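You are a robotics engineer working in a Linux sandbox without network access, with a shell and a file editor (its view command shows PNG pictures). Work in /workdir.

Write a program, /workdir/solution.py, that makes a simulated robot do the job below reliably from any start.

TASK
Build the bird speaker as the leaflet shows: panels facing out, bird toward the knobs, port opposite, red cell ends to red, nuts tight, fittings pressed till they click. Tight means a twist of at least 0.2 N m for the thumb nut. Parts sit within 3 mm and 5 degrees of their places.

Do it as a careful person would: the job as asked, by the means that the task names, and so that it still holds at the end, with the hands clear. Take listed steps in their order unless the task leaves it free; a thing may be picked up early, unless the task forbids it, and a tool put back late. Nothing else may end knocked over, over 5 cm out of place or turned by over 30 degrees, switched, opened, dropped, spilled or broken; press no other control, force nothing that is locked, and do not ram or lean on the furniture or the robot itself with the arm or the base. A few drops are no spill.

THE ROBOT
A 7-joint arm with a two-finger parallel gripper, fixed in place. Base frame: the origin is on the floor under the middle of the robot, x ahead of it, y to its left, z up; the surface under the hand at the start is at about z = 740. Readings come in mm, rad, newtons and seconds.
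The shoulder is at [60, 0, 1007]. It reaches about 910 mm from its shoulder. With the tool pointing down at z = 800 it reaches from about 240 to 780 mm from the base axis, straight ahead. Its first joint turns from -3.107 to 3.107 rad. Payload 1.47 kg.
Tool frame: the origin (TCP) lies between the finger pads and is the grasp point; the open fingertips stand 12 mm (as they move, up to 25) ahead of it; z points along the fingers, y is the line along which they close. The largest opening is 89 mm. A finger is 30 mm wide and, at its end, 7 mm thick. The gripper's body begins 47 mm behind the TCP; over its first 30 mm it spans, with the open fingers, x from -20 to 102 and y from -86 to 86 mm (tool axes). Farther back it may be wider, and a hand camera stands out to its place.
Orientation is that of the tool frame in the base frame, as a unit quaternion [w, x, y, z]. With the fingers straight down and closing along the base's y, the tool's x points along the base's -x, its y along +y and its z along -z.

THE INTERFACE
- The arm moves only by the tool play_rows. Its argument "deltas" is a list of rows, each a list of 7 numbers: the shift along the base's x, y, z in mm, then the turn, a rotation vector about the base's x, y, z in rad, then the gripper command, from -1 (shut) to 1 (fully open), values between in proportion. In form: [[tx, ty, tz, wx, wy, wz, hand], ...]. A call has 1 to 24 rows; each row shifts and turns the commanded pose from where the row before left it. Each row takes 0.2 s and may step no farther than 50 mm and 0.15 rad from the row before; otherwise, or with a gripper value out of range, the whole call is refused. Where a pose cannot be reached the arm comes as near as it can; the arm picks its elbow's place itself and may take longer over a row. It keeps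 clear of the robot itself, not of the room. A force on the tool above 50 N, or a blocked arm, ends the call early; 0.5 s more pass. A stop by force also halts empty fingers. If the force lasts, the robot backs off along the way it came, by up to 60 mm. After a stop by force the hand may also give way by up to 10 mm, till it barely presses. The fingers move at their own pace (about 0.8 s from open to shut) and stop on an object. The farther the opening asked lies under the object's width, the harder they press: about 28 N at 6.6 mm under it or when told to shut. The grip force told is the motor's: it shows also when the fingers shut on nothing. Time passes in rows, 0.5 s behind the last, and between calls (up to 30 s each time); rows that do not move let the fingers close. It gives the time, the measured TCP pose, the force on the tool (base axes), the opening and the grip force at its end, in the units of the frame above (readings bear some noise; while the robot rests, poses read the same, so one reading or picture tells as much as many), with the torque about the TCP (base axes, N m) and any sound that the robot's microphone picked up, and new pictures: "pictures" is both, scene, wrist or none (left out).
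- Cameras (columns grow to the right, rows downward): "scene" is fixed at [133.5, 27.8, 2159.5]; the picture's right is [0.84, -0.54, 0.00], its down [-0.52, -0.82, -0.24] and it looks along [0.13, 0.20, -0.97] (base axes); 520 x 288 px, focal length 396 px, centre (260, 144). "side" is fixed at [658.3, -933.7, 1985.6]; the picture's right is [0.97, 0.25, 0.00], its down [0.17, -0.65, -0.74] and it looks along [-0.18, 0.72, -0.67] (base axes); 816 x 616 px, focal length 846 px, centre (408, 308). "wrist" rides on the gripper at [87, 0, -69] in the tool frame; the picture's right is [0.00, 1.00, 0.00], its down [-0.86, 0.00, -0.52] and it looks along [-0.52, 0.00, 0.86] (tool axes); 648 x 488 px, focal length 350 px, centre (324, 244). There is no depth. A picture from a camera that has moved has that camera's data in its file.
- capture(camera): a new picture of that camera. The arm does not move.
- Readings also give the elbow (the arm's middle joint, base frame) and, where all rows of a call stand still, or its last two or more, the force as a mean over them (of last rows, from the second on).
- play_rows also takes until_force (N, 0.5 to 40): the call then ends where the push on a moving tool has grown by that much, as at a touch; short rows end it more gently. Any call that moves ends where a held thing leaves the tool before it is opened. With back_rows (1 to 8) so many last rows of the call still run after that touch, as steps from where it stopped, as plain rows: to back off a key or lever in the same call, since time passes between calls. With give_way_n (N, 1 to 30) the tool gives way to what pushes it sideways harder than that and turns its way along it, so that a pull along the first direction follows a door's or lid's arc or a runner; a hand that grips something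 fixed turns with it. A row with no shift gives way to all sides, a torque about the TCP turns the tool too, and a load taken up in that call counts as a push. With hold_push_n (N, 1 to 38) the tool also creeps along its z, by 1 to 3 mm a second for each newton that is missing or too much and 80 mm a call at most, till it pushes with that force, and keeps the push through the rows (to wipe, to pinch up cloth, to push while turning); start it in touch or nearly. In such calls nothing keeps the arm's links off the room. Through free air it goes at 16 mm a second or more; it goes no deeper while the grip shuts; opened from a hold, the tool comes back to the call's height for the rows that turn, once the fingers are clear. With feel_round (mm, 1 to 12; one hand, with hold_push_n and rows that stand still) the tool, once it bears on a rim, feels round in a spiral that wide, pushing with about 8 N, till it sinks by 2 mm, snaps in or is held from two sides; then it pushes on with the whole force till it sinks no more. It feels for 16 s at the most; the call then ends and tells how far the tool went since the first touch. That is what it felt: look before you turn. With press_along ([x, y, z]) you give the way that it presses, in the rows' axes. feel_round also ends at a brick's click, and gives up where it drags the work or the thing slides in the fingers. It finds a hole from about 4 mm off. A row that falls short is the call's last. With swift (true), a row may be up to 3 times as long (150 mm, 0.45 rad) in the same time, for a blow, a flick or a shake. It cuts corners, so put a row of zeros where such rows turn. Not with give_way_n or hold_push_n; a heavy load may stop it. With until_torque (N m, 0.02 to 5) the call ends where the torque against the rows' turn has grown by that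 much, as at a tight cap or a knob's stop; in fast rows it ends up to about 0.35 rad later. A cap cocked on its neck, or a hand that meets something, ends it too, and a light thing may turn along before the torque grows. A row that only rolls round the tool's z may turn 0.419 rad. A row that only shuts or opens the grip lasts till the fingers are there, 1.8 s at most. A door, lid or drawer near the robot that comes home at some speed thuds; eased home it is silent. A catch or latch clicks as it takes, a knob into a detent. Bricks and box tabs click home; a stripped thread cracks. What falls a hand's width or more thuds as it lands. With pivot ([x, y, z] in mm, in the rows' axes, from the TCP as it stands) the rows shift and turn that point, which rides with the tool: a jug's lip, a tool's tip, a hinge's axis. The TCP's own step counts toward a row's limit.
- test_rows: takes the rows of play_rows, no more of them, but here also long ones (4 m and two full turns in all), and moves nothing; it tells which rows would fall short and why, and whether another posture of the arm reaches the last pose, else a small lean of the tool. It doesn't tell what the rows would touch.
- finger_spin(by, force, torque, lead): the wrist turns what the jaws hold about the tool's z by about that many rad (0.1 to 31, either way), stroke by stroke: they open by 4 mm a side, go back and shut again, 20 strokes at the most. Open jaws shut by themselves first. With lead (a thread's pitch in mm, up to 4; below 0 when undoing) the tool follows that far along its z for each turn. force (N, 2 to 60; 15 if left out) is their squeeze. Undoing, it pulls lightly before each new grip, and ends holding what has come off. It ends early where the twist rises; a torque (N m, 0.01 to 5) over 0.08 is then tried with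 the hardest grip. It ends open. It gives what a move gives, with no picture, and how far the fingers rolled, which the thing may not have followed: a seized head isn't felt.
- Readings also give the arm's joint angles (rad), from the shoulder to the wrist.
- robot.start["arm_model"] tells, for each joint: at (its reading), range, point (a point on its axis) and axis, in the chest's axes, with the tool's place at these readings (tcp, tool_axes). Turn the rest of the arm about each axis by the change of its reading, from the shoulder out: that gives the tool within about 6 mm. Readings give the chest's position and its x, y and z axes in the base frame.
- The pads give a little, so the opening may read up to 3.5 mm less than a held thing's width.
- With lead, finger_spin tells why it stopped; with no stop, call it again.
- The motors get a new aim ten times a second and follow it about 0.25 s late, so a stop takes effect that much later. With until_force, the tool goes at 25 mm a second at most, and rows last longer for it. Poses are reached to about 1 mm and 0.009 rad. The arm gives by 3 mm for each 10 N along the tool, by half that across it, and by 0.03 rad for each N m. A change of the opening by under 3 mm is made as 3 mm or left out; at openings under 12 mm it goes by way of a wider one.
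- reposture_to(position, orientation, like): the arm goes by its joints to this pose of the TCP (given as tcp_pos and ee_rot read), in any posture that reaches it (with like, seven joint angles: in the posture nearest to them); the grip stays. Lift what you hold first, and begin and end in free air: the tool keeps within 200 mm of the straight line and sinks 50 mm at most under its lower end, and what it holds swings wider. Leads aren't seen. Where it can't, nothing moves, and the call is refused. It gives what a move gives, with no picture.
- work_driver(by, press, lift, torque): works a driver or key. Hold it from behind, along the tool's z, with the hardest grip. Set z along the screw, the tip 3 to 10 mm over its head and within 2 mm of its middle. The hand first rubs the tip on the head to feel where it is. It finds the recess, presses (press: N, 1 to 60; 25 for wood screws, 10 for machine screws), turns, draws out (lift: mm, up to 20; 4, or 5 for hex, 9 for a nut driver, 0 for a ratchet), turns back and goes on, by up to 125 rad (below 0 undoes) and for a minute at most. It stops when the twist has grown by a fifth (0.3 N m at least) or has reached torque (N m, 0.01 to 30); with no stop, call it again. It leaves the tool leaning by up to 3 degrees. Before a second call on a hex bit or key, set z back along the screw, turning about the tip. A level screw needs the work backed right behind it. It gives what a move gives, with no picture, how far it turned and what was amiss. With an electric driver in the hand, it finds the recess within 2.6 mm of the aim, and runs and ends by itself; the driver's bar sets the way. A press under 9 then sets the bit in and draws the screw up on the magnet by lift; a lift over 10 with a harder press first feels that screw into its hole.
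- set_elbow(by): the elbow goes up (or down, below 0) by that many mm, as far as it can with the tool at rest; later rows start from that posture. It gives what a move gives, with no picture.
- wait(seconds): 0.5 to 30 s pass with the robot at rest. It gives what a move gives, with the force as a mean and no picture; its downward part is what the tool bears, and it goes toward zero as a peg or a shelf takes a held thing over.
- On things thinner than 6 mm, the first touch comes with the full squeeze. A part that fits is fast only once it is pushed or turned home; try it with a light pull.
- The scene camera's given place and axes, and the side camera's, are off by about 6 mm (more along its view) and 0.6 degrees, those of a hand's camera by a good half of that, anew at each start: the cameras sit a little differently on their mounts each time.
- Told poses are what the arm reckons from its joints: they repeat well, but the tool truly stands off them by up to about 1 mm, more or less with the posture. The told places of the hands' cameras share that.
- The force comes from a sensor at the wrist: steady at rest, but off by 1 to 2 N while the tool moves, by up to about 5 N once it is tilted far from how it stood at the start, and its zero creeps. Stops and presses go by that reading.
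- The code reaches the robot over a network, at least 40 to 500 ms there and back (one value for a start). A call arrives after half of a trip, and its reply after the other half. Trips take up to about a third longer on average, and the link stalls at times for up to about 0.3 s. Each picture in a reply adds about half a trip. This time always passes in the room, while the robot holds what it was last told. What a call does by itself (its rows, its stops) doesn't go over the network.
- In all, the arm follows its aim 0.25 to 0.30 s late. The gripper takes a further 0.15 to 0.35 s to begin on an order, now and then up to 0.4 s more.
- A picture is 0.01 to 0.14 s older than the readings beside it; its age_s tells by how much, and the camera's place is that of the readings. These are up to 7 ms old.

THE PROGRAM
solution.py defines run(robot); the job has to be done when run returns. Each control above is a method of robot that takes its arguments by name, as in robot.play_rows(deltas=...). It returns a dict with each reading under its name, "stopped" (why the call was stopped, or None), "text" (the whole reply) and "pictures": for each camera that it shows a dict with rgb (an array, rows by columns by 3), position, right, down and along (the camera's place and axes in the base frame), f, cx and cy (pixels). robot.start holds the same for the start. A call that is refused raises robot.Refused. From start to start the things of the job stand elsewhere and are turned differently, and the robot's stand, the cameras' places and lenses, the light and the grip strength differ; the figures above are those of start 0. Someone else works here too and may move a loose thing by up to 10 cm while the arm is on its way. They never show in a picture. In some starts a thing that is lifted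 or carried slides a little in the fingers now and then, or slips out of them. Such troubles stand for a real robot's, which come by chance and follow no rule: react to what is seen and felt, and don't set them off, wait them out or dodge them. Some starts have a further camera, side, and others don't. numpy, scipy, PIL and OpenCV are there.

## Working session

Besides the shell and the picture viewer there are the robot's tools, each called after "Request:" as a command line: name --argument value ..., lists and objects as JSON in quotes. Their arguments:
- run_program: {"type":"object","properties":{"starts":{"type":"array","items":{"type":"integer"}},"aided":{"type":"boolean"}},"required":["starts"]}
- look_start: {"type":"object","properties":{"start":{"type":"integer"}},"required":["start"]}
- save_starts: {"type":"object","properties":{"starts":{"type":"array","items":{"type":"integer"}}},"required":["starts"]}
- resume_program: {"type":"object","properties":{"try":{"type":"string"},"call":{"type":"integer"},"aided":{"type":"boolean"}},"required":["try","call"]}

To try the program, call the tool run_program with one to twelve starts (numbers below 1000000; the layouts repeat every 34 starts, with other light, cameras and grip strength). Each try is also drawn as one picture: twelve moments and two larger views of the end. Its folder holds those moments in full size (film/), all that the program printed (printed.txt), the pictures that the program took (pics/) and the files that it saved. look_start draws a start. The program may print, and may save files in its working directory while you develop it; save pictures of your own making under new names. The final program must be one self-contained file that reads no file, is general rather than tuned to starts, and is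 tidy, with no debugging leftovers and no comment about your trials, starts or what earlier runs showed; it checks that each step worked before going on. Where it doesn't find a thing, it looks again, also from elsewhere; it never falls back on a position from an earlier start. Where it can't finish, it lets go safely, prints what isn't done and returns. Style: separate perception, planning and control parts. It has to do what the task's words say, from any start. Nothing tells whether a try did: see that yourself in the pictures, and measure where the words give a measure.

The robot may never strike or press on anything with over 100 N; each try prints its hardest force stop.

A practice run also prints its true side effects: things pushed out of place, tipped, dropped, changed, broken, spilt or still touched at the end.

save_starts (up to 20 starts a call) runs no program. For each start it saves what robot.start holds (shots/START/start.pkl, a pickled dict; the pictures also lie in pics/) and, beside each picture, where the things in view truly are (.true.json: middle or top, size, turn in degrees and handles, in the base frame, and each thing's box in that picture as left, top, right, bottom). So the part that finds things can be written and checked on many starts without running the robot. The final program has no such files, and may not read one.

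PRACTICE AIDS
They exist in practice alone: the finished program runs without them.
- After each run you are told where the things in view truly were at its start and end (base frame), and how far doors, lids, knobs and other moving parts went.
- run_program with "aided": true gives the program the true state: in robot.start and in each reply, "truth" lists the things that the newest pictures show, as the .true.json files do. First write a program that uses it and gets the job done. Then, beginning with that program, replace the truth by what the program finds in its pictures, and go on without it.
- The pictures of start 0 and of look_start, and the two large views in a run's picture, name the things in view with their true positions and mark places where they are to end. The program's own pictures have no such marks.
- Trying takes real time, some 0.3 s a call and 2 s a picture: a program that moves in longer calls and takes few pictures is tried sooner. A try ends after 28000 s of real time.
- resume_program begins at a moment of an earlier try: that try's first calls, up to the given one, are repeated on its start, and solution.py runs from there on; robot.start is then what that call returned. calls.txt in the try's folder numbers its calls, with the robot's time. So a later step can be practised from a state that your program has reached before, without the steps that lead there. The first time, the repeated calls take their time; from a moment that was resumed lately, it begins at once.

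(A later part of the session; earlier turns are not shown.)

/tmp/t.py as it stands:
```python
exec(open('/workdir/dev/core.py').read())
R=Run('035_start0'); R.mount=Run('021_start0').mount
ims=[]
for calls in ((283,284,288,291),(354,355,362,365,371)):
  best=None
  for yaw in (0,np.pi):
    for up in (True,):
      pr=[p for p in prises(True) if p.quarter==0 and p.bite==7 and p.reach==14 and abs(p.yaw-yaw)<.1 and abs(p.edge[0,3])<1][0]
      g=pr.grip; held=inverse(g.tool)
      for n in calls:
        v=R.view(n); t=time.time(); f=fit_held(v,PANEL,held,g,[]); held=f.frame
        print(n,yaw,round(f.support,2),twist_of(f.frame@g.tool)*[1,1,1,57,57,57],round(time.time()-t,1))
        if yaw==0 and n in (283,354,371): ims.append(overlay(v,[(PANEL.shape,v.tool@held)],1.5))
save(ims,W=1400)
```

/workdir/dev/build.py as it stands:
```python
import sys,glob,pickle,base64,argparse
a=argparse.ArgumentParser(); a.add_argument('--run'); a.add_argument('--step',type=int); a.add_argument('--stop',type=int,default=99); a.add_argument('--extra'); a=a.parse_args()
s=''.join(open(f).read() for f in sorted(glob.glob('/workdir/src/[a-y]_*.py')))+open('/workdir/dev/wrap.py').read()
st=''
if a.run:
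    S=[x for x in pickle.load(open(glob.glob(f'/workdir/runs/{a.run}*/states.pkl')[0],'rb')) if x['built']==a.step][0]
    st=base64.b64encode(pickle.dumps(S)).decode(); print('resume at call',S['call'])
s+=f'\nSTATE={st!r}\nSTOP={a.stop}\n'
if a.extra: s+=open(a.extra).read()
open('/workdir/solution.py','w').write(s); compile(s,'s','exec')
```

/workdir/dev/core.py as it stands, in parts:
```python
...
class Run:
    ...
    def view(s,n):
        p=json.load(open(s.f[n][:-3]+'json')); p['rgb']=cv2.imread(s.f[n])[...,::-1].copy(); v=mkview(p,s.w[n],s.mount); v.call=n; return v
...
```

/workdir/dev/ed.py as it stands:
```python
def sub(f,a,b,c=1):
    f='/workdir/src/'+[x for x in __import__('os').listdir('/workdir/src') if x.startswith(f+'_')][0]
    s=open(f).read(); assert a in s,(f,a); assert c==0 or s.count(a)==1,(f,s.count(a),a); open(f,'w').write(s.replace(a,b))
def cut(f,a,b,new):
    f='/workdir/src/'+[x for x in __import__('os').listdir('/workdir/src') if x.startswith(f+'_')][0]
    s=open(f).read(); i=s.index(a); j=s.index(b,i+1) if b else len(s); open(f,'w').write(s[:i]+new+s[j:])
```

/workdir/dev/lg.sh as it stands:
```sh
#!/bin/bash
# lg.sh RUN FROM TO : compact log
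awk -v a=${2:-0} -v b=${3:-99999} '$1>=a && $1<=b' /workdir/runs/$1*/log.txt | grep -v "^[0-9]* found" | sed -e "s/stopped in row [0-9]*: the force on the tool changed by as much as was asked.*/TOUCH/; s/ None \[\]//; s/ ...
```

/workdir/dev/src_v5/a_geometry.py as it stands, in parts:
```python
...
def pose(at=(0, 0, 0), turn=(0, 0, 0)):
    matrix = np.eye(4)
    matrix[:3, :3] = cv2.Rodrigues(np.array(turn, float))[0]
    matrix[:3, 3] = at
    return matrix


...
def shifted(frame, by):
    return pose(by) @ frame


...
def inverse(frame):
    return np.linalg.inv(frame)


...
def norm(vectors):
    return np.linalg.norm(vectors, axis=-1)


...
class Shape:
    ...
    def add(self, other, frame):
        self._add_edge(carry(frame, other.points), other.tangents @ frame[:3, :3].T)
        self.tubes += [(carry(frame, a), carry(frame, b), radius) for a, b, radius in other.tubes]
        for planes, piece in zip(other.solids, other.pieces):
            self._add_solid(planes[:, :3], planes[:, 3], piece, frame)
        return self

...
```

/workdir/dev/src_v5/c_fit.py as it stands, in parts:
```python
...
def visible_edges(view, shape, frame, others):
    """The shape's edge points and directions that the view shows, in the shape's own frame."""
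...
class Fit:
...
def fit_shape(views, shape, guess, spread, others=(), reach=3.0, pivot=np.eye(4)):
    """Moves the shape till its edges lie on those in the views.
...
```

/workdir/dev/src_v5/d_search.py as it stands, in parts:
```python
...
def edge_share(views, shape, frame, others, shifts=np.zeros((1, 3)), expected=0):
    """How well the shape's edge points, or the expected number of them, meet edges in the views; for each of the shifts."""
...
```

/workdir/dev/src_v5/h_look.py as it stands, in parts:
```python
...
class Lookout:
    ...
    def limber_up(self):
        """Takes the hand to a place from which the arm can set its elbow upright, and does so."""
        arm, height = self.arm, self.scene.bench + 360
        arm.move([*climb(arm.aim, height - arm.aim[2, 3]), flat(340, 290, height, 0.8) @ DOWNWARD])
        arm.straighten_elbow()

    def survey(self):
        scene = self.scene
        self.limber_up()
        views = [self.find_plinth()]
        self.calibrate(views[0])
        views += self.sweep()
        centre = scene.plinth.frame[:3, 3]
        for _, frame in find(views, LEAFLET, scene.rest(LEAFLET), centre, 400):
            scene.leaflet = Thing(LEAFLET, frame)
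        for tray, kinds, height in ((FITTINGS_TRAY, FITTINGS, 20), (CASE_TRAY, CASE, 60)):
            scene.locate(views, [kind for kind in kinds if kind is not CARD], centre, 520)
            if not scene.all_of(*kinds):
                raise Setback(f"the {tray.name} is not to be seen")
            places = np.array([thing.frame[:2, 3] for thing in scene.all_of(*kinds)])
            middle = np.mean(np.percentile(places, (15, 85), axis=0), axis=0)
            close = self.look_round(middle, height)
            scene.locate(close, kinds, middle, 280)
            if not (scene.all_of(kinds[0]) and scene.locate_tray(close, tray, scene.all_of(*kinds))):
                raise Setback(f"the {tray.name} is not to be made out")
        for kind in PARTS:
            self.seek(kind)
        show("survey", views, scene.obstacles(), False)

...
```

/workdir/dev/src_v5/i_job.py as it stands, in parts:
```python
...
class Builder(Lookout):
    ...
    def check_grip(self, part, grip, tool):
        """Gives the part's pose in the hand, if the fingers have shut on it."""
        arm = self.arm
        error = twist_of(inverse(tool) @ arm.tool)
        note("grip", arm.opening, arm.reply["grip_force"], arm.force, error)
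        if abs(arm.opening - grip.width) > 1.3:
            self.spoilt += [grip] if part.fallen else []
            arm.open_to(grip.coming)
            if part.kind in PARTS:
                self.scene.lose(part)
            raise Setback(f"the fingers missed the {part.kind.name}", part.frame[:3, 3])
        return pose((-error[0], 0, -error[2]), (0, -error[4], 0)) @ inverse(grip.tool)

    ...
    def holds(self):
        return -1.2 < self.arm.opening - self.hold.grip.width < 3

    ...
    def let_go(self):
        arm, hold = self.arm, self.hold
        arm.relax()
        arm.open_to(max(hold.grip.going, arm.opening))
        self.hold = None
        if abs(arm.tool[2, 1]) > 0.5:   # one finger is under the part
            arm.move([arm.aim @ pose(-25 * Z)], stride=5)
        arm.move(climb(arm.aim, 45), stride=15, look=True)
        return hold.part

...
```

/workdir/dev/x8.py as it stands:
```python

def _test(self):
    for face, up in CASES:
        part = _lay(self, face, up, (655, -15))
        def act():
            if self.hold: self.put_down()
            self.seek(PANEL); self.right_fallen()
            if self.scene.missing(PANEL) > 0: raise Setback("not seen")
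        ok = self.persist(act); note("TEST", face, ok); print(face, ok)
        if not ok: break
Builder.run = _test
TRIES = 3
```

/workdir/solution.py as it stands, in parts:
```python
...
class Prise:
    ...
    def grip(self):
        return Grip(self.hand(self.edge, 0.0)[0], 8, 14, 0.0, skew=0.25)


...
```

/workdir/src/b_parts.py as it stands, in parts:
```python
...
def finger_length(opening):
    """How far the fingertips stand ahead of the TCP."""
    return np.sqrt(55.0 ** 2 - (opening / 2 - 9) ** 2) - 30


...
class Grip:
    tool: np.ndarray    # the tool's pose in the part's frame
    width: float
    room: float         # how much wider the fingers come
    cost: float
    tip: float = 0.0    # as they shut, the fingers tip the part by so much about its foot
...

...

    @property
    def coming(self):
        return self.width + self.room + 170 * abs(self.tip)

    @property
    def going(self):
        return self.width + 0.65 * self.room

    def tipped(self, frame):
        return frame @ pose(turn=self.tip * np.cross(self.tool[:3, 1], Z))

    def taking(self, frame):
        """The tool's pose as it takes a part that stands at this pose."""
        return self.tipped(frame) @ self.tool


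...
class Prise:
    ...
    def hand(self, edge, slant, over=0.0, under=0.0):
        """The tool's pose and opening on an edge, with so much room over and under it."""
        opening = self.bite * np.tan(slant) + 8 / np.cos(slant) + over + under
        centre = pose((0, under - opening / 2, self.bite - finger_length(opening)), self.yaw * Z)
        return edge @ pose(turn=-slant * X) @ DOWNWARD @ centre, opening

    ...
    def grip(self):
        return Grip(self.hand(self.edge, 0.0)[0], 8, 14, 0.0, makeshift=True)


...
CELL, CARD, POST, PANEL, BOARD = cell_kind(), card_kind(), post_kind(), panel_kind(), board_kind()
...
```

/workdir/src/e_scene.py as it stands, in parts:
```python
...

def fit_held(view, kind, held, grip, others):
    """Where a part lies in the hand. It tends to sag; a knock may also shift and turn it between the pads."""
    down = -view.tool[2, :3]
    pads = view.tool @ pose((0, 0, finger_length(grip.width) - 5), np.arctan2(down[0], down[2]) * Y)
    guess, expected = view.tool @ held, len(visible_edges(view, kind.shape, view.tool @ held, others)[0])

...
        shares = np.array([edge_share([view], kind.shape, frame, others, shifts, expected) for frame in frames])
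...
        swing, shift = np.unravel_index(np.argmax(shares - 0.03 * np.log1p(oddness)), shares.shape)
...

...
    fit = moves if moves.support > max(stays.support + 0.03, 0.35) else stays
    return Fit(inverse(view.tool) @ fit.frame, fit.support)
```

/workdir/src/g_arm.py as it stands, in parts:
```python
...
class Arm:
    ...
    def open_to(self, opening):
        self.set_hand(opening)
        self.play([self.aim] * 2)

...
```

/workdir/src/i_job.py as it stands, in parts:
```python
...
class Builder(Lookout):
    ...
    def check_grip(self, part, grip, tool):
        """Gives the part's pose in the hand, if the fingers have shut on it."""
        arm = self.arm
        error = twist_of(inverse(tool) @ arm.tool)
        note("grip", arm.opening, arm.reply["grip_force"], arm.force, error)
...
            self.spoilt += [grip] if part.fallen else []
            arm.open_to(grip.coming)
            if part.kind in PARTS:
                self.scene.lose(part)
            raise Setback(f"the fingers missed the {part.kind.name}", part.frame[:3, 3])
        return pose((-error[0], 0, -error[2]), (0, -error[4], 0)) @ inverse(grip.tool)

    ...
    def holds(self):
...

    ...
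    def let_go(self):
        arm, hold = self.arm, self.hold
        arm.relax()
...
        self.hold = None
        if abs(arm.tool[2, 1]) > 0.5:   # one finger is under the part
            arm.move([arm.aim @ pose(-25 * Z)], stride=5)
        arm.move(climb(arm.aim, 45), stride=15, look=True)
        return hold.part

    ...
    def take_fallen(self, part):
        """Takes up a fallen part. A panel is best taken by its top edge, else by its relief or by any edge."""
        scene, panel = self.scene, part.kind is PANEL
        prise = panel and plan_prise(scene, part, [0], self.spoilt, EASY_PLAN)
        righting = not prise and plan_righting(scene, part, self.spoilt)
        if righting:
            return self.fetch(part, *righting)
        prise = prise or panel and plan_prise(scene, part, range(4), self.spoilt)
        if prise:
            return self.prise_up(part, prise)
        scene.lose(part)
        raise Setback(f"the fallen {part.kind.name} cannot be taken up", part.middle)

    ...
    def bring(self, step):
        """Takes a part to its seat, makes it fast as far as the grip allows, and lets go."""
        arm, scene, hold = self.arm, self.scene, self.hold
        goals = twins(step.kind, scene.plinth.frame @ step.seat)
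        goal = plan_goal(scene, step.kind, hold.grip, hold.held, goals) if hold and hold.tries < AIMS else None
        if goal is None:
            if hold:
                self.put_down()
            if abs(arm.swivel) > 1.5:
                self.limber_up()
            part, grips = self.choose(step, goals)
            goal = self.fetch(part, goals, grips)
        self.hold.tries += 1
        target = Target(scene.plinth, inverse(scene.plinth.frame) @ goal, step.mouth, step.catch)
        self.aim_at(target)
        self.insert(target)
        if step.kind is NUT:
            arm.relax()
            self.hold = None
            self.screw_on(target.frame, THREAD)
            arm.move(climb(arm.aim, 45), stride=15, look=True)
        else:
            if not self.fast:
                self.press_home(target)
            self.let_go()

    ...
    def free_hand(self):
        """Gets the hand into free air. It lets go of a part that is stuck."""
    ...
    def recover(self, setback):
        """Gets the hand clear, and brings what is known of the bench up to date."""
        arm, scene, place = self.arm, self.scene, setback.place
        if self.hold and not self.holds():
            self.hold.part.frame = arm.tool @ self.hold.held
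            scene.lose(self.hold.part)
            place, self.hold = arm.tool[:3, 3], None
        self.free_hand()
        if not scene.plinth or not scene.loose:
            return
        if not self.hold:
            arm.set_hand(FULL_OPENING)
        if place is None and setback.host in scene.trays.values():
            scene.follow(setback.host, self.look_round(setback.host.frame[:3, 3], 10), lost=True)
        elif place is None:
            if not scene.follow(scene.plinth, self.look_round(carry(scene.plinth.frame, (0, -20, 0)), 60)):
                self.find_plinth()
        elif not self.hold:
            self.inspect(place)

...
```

```bash
cd /workdir; W=130 dev/lg.sh 039 | grep -v "spot\|panel [0-9\[]\|case tray\|carving\|held\|grip \|plan " | head -70
```

```text
251 LIES rosette [644.74 -26.71 747.28] [-0. -0. 1.] [-1. 0.05 -0. ]
251 prise 5.20 (0 7 84 0.14)
257 landed [-0.0 0.6 1.1 | -6 -5 2] [0.5 0.2 3. ]
265 preload 5.41 [ 4. 0.4 11.9]
266 drawn 16.70 26.80 [-1.1 -1.5 4.2] False
267 pinched 16.40 26.90 [ 0.2 -1. 3.7]
268 swung 7.90 27.70 [ 0.3 -0.7 -0.9] False
278 aimed [0.0 -0.4 9.9 | -5 1 -4] [ 0.3 -0.1 -0.1] c0 w7.9
279 down [-0.5 0.9 0.5 | 1 2 -2] [ 0.2 -0.6 4.8] c0 w7.9
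282 press [-0.4 1.4 0.4 | 3 3 -2] [-0.4 -0.1 7.4] c0 w7.9
287 TEST rosette True
312 LIES port [642.99 -26.47 746.3 ] [-0. -0.02 1. ] [-1. 0.04 0. ]
312 prise 5.59 (0 7 84 0.14)
317 landed [0.1 -0.3 0.5 | 7 1 1] [-0.2 0.1 1.8]
326 preload 6.33 [ 2.7 -2.1 12.8]
327 drawn 13.70 28.50 [ 0.5 -0.8 2.3] False
328 pinched 13.70 28.20 [ 1. -1.3 2.2]
329 swung 8.50 28.00 [ 0.4 -0.9 -0.2] False
337 aimed [0.1 -0.4 9.0 | -0 -1 0] [ 0.5 -0.1 0. ] c0 w8.5
338 down [0.1 -0.3 8.7 | -0 -1 0] [ 0.6 -0.1 0.7] c0 w8.5 row 4: the force on the tool changed by as much a
339 measured [0.1 0.6 8.9 | 9 -4 -2] [0.5 0.1 0.4] c0 w8.5
340 round [0.2 -0.0 8.6 | 3 -1 0] [ 0.8 -1.7 4.7] c0 w7.9
342 down [0.3 -0.2 8.6 | 3 -1 0] [0.7 0. 1.2] c0 w7.9 row 4: the force on the tool changed by as much a
343 measured [0.8 -4.7 8.8 | -46 -5 0] [ 0.6 -0.2 0.5] c0 w7.9
346 round [-0.2 0.1 9.1 | -1 -3 1] [ 0.5 -0.2 -0.1] c0 w7.9
347 down [-0.3 0.2 0.6 | -1 -3 1] [ 0.4 -0.2 1.2] c0 w7.9 row 8: the force on the tool changed by as much a
350 press [-0.4 -0.0 0.5 | -3 -4 1] [ 1. -2.4 7.5] c0 w7.9
354 TEST port True
378 LIES bird [642.89 -27.46 748.44] [-0.01 -0.02 1. ] [-1. 0.05 -0. ]
378 prise 4.93 (0 7 84 0.14)
383 landed [0.2 0.2 0.3 | 5 3 2] [ 0.4 -0.4 2. ]
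394 preload 7.97 [ 5.5 -0.2 12.3]
395 drawn 22.90 26.80 [ 3.2 -0.6 8.3] False
396 pinched 22.90 26.00 [ 2.3 -1.1 8. ]
397 swung 14.40 27.80 [ 0.6 -0.7 -1.1] False
407 prise 8.00 None
407 prise 4.94 (3 7 84 0.14)
412 landed [0.1 0.5 -2.5 | -3 0 -3] [-0.6 0.2 0.5]
418 preload -0.22 [-2. -3.4 11.7]
420 pinched 0.00 22.80 [-0.2 0.5 -0.2]
420 swung 0.00 22.80 [-0.2 0.5 -0.2] False
431 prise 8.00 None
431 prise 5.98 (1 7 84 0.14)
436 landed [-0.4 0.5 -1.9 | -1 1 2] [0.2 0.1 0.5]
441 preload 7.25 [-2. -0.3 4.2]
442 drawn 16.00 27.60 [ 0.2 -0.4 3.3] False
443 pinched 16.00 27.70 [ 0.2 -0.5 3.6]
444 swung 11.50 17.70 [ 0.6 -1.2 -1. ] False
445 TEST bird False
```

```bash
cd /workdir/dev; cat > /tmp/e.py <<'EOF'
from ed import *
cut('e','def fit_held(',None,'''def fit_held(view, kind, held, grip, others):
    """Where a part lies in the hand. It tends to sag; a knock may also shift and turn it between the pads."""
    down = -view.tool[2, :3]
    pads = view.tool @ pose((0, 0, finger_length(grip.width) - 5), np.arctan2(down[0], down[2]) * Y)
    guess, expected = view.tool @ held, len(visible_edges(view, kind.shape, view.tool @ held, others)[0])

    def likeliest(axis, angles, x, y, z):
        slides = np.stack(np.meshgrid(x, y, z), -1).reshape(-1, 3)
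        frames, shifts = [pads @ pose(turn=angle * axis) @ inverse(pads) @ guess for angle in angles], slides @ pads[:3, :3].T
        shares = np.array([edge_share([view], kind.shape, frame, others, shifts, expected) for frame in frames])
        oddness = np.add.outer(40 * np.abs(angles), norm(slides[:, :2]) + np.maximum(0.15 * slides[:, 2], -slides[:, 2]))
        swing, shift = np.unravel_index(np.argmax(shares - 0.03 * np.log1p(oddness)), shares.shape)
        return shifted(frames[swing], shifts[shift])

    if grip.makeshift:
        guess = likeliest(X, np.linspace(-0.25, 0.25, 81), np.arange(-4, 4.1), np.arange(-3.5, 3.6, 0.5), np.arange(-16, 4.1, 4))
    moved = likeliest(Y, np.linspace(-0.3, 0.3, 21), np.arange(-10, 10.1, 0.5), 0.0, np.arange(-10, 14.1, 0.5))
    spread = [0.5, 0.6, 1.0, 0.03 if grip.makeshift else 0.004, 0.012, 0.004]
    stays, moves = (fit_shape([view], kind.shape, start, spread, others, 2.0, inverse(start) @ pads) for start in (guess, moved))
    fit = moves if moves.support > max(stays.support + 0.03, 0.35) else stays
    return Fit(inverse(view.tool) @ fit.frame, fit.support)
''')
sub('b','''    light: bool = False     # on a low relief, which a hard grip would squeeze out
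    skew: float = 0.0   # so far the part may hang out of line with the fingers
''','''    light: bool = False         # on a low relief, which a hard grip would squeeze out
    makeshift: bool = False     # the part may hang askew, or a finger may bear on its relief

    def holds(self, opening, slack):
        return -1.3 < opening - self.width < (8 if self.makeshift else slack)
''')
sub('b','skew=0.25','makeshift=True')
sub('i','if abs(arm.opening - grip.width) > 1.3:','if not grip.holds(arm.opening, 1.3):')
sub('i','return -1.2 < self.arm.opening - self.hold.grip.width < 3','return self.hold.grip.holds(self.arm.opening, 3)')
sub('i','arm.open_to(max(hold.grip.going, arm.opening))','arm.open_to(hold.grip.going + max(arm.opening - hold.grip.width, 0))')
EOF
PYTHONPATH=. python3 /tmp/e.py; python3 /tmp/t.py | head -14; cd ..; (cat dev/x5.py dev/x8.py; echo "CASES=[('bird',False),('rosette',True),('bird',False)]") | sed 's/(655, -15)/(640, -25)/' > /tmp/x.py; python3 dev/build.py --run 021_start0 --step 7 --extra /tmp/x.py
```

```text
283 0 0.63 [-0.894 -1.146  0.162 -3.315 -0.191  0.032] 0.6
284 0 0.55 [-0.903 -1.158 -0.251 -3.121 -0.1    0.026] 0.6
288 0 0.58 [-0.806  0.064 -0.34  -1.834 -0.285  0.107] 0.6
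291 0 0.71 [-0.82  -0.239 -0.351 -0.794 -0.474  0.117] 0.6
283 3.141592653589793 0.63 [-0.898 -1.145  0.159 -3.31  -0.186  0.033] 0.6
284 3.141592653589793 0.55 [-0.904 -1.155 -0.244 -3.121 -0.098  0.028] 0.6
288 3.141592653589793 0.58 [-0.807  0.067 -0.341 -1.828 -0.283  0.109] 0.6
291 3.141592653589793 0.71 [-0.822 -0.239 -0.35  -0.794 -0.473  0.116] 0.6
354 0 0.54 [-0.883 -2.339  2.198 -6.974  0.095  0.061] 0.7
355 0 0.53 [-0.866 -2.084  2.463 -6.65   0.102  0.071] 0.7
362 0 0.59 [-0.967 -2.065  2.205 -6.155  0.132  0.123] 0.7
365 0 0.61 [-0.926 -1.4    2.112 -4.382 -0.364  0.182] 0.7
371 0 0.67 [-2.859  0.05   1.315  0.232 -0.397  0.292] 0.6
354 3.141592653589793 0.56 [-0.879 -2.34   2.193 -6.978  0.092  0.059] 0.6
resume at call 221
```

Request:
resume_program --try "021_start0" --call 221 --aided true

```text
start 0: the program ran to its end; ended at 1070 s after 207 calls; force stops 0; side effects: none; picture: runs/040_start0/film.png
truly, at the start (base frame, mm): speaker plinth middle [351.0, 387.0, 809.0], turned 163.0 degrees; corner post middle [12.0, 581.0, 796.0], turned -45.0 degrees; corner post middle [91.0, 584.0, 796.0], turned -154.0 degrees; corner post middle [152.0, 522.0, 796.0], turned 104.0 degrees; corner post middle [140.0, 454.0, 796.0], turned -45.0 degrees; bird panel middle [104.0, 631.0, 793.0], turned -45.0 degrees; port panel middle [193.0, 550.0, 793.0], turned -45.0 degrees; rosette panel middle [167.0, 695.0, 793.0], turned -45.0 degrees; rosette panel middle [252.0, 610.0, 793.0], turned -45.0 degrees; top board middle [599.0, 236.0, 761.0], turned -52.0 degrees; small loudspeaker middle [700.0, 169.0, 764.0], turned -52.0 degrees; brass grille middle [643.0, 122.0, 752.0], turned -52.0 degrees; amplifier card middle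 [484.0, 200.0, 771.0], turned -52.0 degrees; battery cell middle [548.0, 144.0, 755.0], turned -52.0 degrees; wooden knob middle [594.0, 75.0, 754.0], turned -52.0 degrees; battery cell middle [521.0, 123.0, 755.0], turned -52.0 degrees
truly, at the end (base frame, mm): speaker plinth middle [351.0, 387.0, 809.0], turned 163.0 degrees; corner post middle [414.0, 402.0, 809.0], turned 164.0 degrees; corner post middle [382.0, 295.0, 809.0], turned 73.0 degrees; corner post middle [274.0, 327.0, 809.0], turned -17.0 degrees; corner post middle [306.0, 434.0, 809.0], turned -107.0 degrees; bird panel middle [115.0, 642.0, 793.0], turned 135.0 degrees; port panel middle [193.0, 550.0, 793.0], turned -45.0 degrees; rosette panel middle [167.0, 695.0, 793.0], turned -45.0 degrees; rosette panel middle [260.0, 617.0, 793.0], turned 135.0 degrees; top board middle [599.0, 236.0, 761.0], turned -52.0 degrees; small loudspeaker middle [700.0, 169.0, 764.0], turned -52.0 degrees; brass grille middle [643.0, 122.0, 752.0], turned -52.0 degrees; amplifier card middle [354.0, 400.0, 791.0], turned 164.0 degrees; battery cell middle [336.0, 335.0, 776.0], turned 164.0 degrees; wooden knob middle [593.0, 75.0, 754.0], turned -52.0 degrees; battery cell middle [344.0, 365.0, 777.0], turned 163.0 degrees
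bird True
Setback: the arm was stopped: it fell short.
rosette True
bird True
built 7
```

```bash
cd /workdir; W=130 dev/lg.sh 040 | grep -v "spot\|panel [0-9\[]\|case tray\|carving\|plan " | head -70
```

```text
233 grip 7.90 27.70 [ 0.1 0.2 -0.3] [-0.2 -0.4 -0.3 | -1 -4 1]
250 LIES bird [643.94 -25.17 748.49] [ 0. -0.02 1. ] [-1. 0.05 0. ]
250 prise 4.84 (0 7 84 0.14)
255 landed [-0.4 -0.3 1.4 | 8 -1 3] [ 0.3 -0.1 2.8]
264 preload 9.81 [ 3.3 -1.5 12.4]
265 drawn 23.20 26.80 [-0.3 -1.4 8.7] False
266 pinched 23.20 26.90 [-0.4 -1.2 8.5]
267 swung 14.40 27.60 [-0.2 -0.9 -0.5] False
267 grip 14.40 27.60 [-0.2 -0.9 -0.5] [-0.0 0.0 0.0 | -0 -0 -0]
270 held 0.55 [-1.2 -0.0 -17.7 | 64 -8 2]
271 held 0.57 [-1.2 -0.2 -17.4 | 66 17 4]
279 aimed [-0.1 -0.0 9.0 | 1 -3 1] [0.3 0. 0.4] c0 w14.4
280 down [0.2 -0.0 -1.1 | 2 -4 2] [ 0.4 -1.8 3.6] c0 w14.4
283 press [0.2 -0.0 -1.3 | -2 -6 1] [ 0.2 -2. 6.7] c0 w14.4
287 TEST bird True
294 grip 7.90 28.00 [ 0. 0. -0.4] [0.4 -0.1 0.0 | 3 -2 5]
312 LIES rosette [643. -26.49 742.48] [-0. 0.01 -1. ] [-1. 0.05 0. ]
312 prise 8.00 None
320 grip 62.80 16.50 [ 0. -0.7 2.1] [0.0 0.0 0.0 | -0 -0 -0]
323 SETBACK the arm was stopped: it fell short None
329 plinth 0.57 [2.9 -0.4 -0.2 | 0 -0 13]
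331 held 0.63 [-0.2 -0.2 1.3 | 1 4 -1]
334 laid [0.5 -2.3 -0.3 | 2 -2 5] [ 0.5 -0.1 1. ]
344 prise 1.64 (0 7 14 0.0)
349 landed [0.1 0.8 0.4 | 4 -5 -1] [-0.3 -0.3 0.1]
350 pinched 16.00 27.40 [-0.5 -0.9 3.1]
351 swung 8.50 27.60 [-0.2 0.3 -0.4] False
351 grip 8.50 27.60 [-0.2 0.3 -0.4] [0.0 0.0 0.0 | 0 0 -0]
353 held 0.55 [-0.2 -1.0 -0.1 | -53 1 -0]
354 held 0.47 [-0.2 -1.1 0.1 | -55 -0 -1]
360 aimed [-0.5 -0.2 9.0 | -3 5 1] [ 0.2 0.2 -0.1] c0 w7.9
361 down [-0.2 -1.2 0.6 | -1 1 1] [0.7 0.3 3.8] c0 w7.9
365 press [-0.2 -1.3 0.6 | -7 1 1] [1. 0.3 7.3] c0 w7.9
369 TEST rosette True
375 grip 7.90 28.00 [-0.4 -0.3 -0.4] [-0.1 -0.1 -0.5 | -3 4 -0]
393 LIES bird [643.49 -27.77 748.2 ] [-0. -0.01 1. ] [-1. 0.06 -0. ]
393 prise 4.92 (0 7 84 0.14)
398 landed [0.2 -0.2 1.4 | 13 -3 -3] [ 0.9 -0.3 3.1]
408 preload 9.86 [ 4. -1.2 12.1]
409 drawn 22.30 26.60 [ 1.1 -0.8 7.7] False
410 pinched 22.30 26.70 [ 1. -1.1 7.1]
411 swung 14.80 28.10 [ 0.1 -1.2 -1.2] False
411 grip 14.80 28.10 [ 0.1 -1.2 -1.2] [0.0 0.0 0.0 | -0 -0 -0]
414 held 0.61 [0.2 5.2 -16.8 | 208 1 4]
415 held 0.66 [0.3 5.3 -17.1 | 210 2 8]
419 aimed [-0.0 0.2 9.9 | 0 0 -2] [-0.1 -0.5 -0.3] c0 w14.8
420 down [0.5 0.3 1.0 | 0 0 -2] [ 0. -0.3 0.3] c0 w14.8 row 8: the force on the tool changed by as much a
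424 press [0.8 0.3 1.1 | -2 -3 1] [-0.6 -0.8 7. ] c0 w14.8
428 TEST bird True
```

```bash
cd /workdir; grep -E "^(321|322|323|324) " runs/040_start0/replies.txt | cut -c1-620
```

```text
321 play_rows {'until_force': 25.0} 3 rows [ 0.  0. 15.  0. -0. -0.] hand 0.35 -> t: 744.5 | tcp_pos: [643.1, -25.6, 782.4] | ee_rot: [0.001, 0.218, 0.976, 0.003] | force: [0.1, 0.3, -0.3] | moment: [-0.04, 0.04, 0.01] | width: 62.8 | grip_force: 16.6 | joint angles: [2.147, -1.604, -1.487, 1.648, -1.595, 1.651, -2.053] | elbow: [263.0, -217.1, 1002.0] | joints allow a turn about the tool's z of: [5.061, -0.873] | chest position: [0.0, 0.1, 1006.9] | chest axes: [[1.0, 0.0, 0.0], [0.0, 1.0, 0.0], [0.0, 0.0, 1.0]] [('speaker p', 351.0, 387.0, 809.0, 163.0, 0), ('corner po', 414.0, 402.0, 809.0, 164.0, 0), ('corner
322 play_rows {} 24 rows [-428.38  442.09  154.15   -0.06    0.11    0.6 ] hand 0.35 -> t: 749.9 | tcp_pos: [215.4, 416.5, 935.8] | ee_rot: [-0.046, -0.083, 0.995, -0.042] | force: [0.4, 0.4, 0.1] | moment: [-0.03, 0.07, 0.02] | width: 62.8 | grip_force: 16.7 | joint angles: [3.061, -1.201, -1.312, 1.977, -1.014, 1.696, -1.333] | elbow: [332.0, 29.1, 1125.1] | joints allow a turn about the tool's z of: [5.061, -1.745] | chest position: [0.0, 0.1, 1006.9] | chest axes: [[1.0, 0.0001, -0.0001], [-0.0001, 1.0, 0.0], [0.0001, 0.0, 1.0]] [('speaker p', 351.0, 387.0, 809.0, 163.0, 0), ('corner po', 414.0, 402.0, 809.0,
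323 play_rows {'pictures': 'wrist'} 14 rows [-160.64  165.79 -123.96   -0.01    0.06    0.22] hand 0.35 -> t: 751.2 | tcp_pos: [194.8, 437.3, 936.7] | ee_rot: [-0.049, -0.098, 0.993, -0.042] | force: [0.2, 0.6, 0.0] | moment: [-0.07, 0.05, 0.02] | width: 62.8 | grip_force: 16.1 | joint angles: [3.063, -0.634, -1.58, 1.984, -0.571, 1.316, -1.628] | elbow: [237.0, 38.9, 1243.0] | out of reach, approached as far as the arm can: row 1 (row 1: joint 1 at its end (1 is at the shoulder); short by 10.0 mm and 0.017 rad) | joints allow a turn about the tool's z of: [4.712, -1.396] | chest position: [0.0, 0.1, 1006.9] | ch
324 play_rows {'until_force': 7.0} 1 rows [ 0.    0.    1.61  0.   -0.    0.  ] hand 0.35 -> t: 752.0 | tcp_pos: [195.1, 436.7, 937.6] | ee_rot: [-0.05, -0.097, 0.993, -0.043] | force: [0.1, 0.5, 0.1] | moment: [-0.06, 0.01, 0.02] | width: 62.8 | grip_force: 15.9 | joint angles: [3.061, -0.635, -1.578, 1.981, -0.569, 1.319, -1.628] | elbow: [238.1, 38.0, 1242.9] | joints allow a turn about the tool's z of: [4.712, -1.396] | chest position: [0.0, 0.1, 1006.9] | chest axes: [[1.0, 0.0, 0.0], [0.0, 1.0, 0.0], [0.0, 0.0, 1.0]] [('speaker p', 351.0, 387.0, 809.0, 163.0, 0), ('corner po', 414.0, 402.0, 809.0, 164.0, 0)
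```

```bash
cd /workdir/dev; cat > /tmp/e.py <<'EOF'
from ed import *
sub('i','''            if abs(arm.swivel) > 1.5:
                self.limber_up()
''','''            self.keep_limber()
''')
sub('i','''        scene, panel = self.scene, part.kind is PANEL
''','''        scene, panel = self.scene, part.kind is PANEL
        self.keep_limber()
''')
sub('i','''        self.free_hand()
        if not scene.plinth or not scene.loose:
''','''        self.free_hand()
        self.keep_limber()
        if not scene.plinth or not scene.loose:
''')
sub('h','''    def survey(self):''','''    def keep_limber(self):
        if abs(self.arm.swivel) > 1.25:
            self.limber_up()

    def survey(self):''')
EOF
PYTHONPATH=. python3 /tmp/e.py; cd ..; grep -n "arm, scene, hold = self.arm, self.scene, self.hold" src/i_job.py; python3 dev/build.py; cp -r src dev/src_v6
```

```text
400:        arm, scene, hold = self.arm, self.scene, self.hold
```

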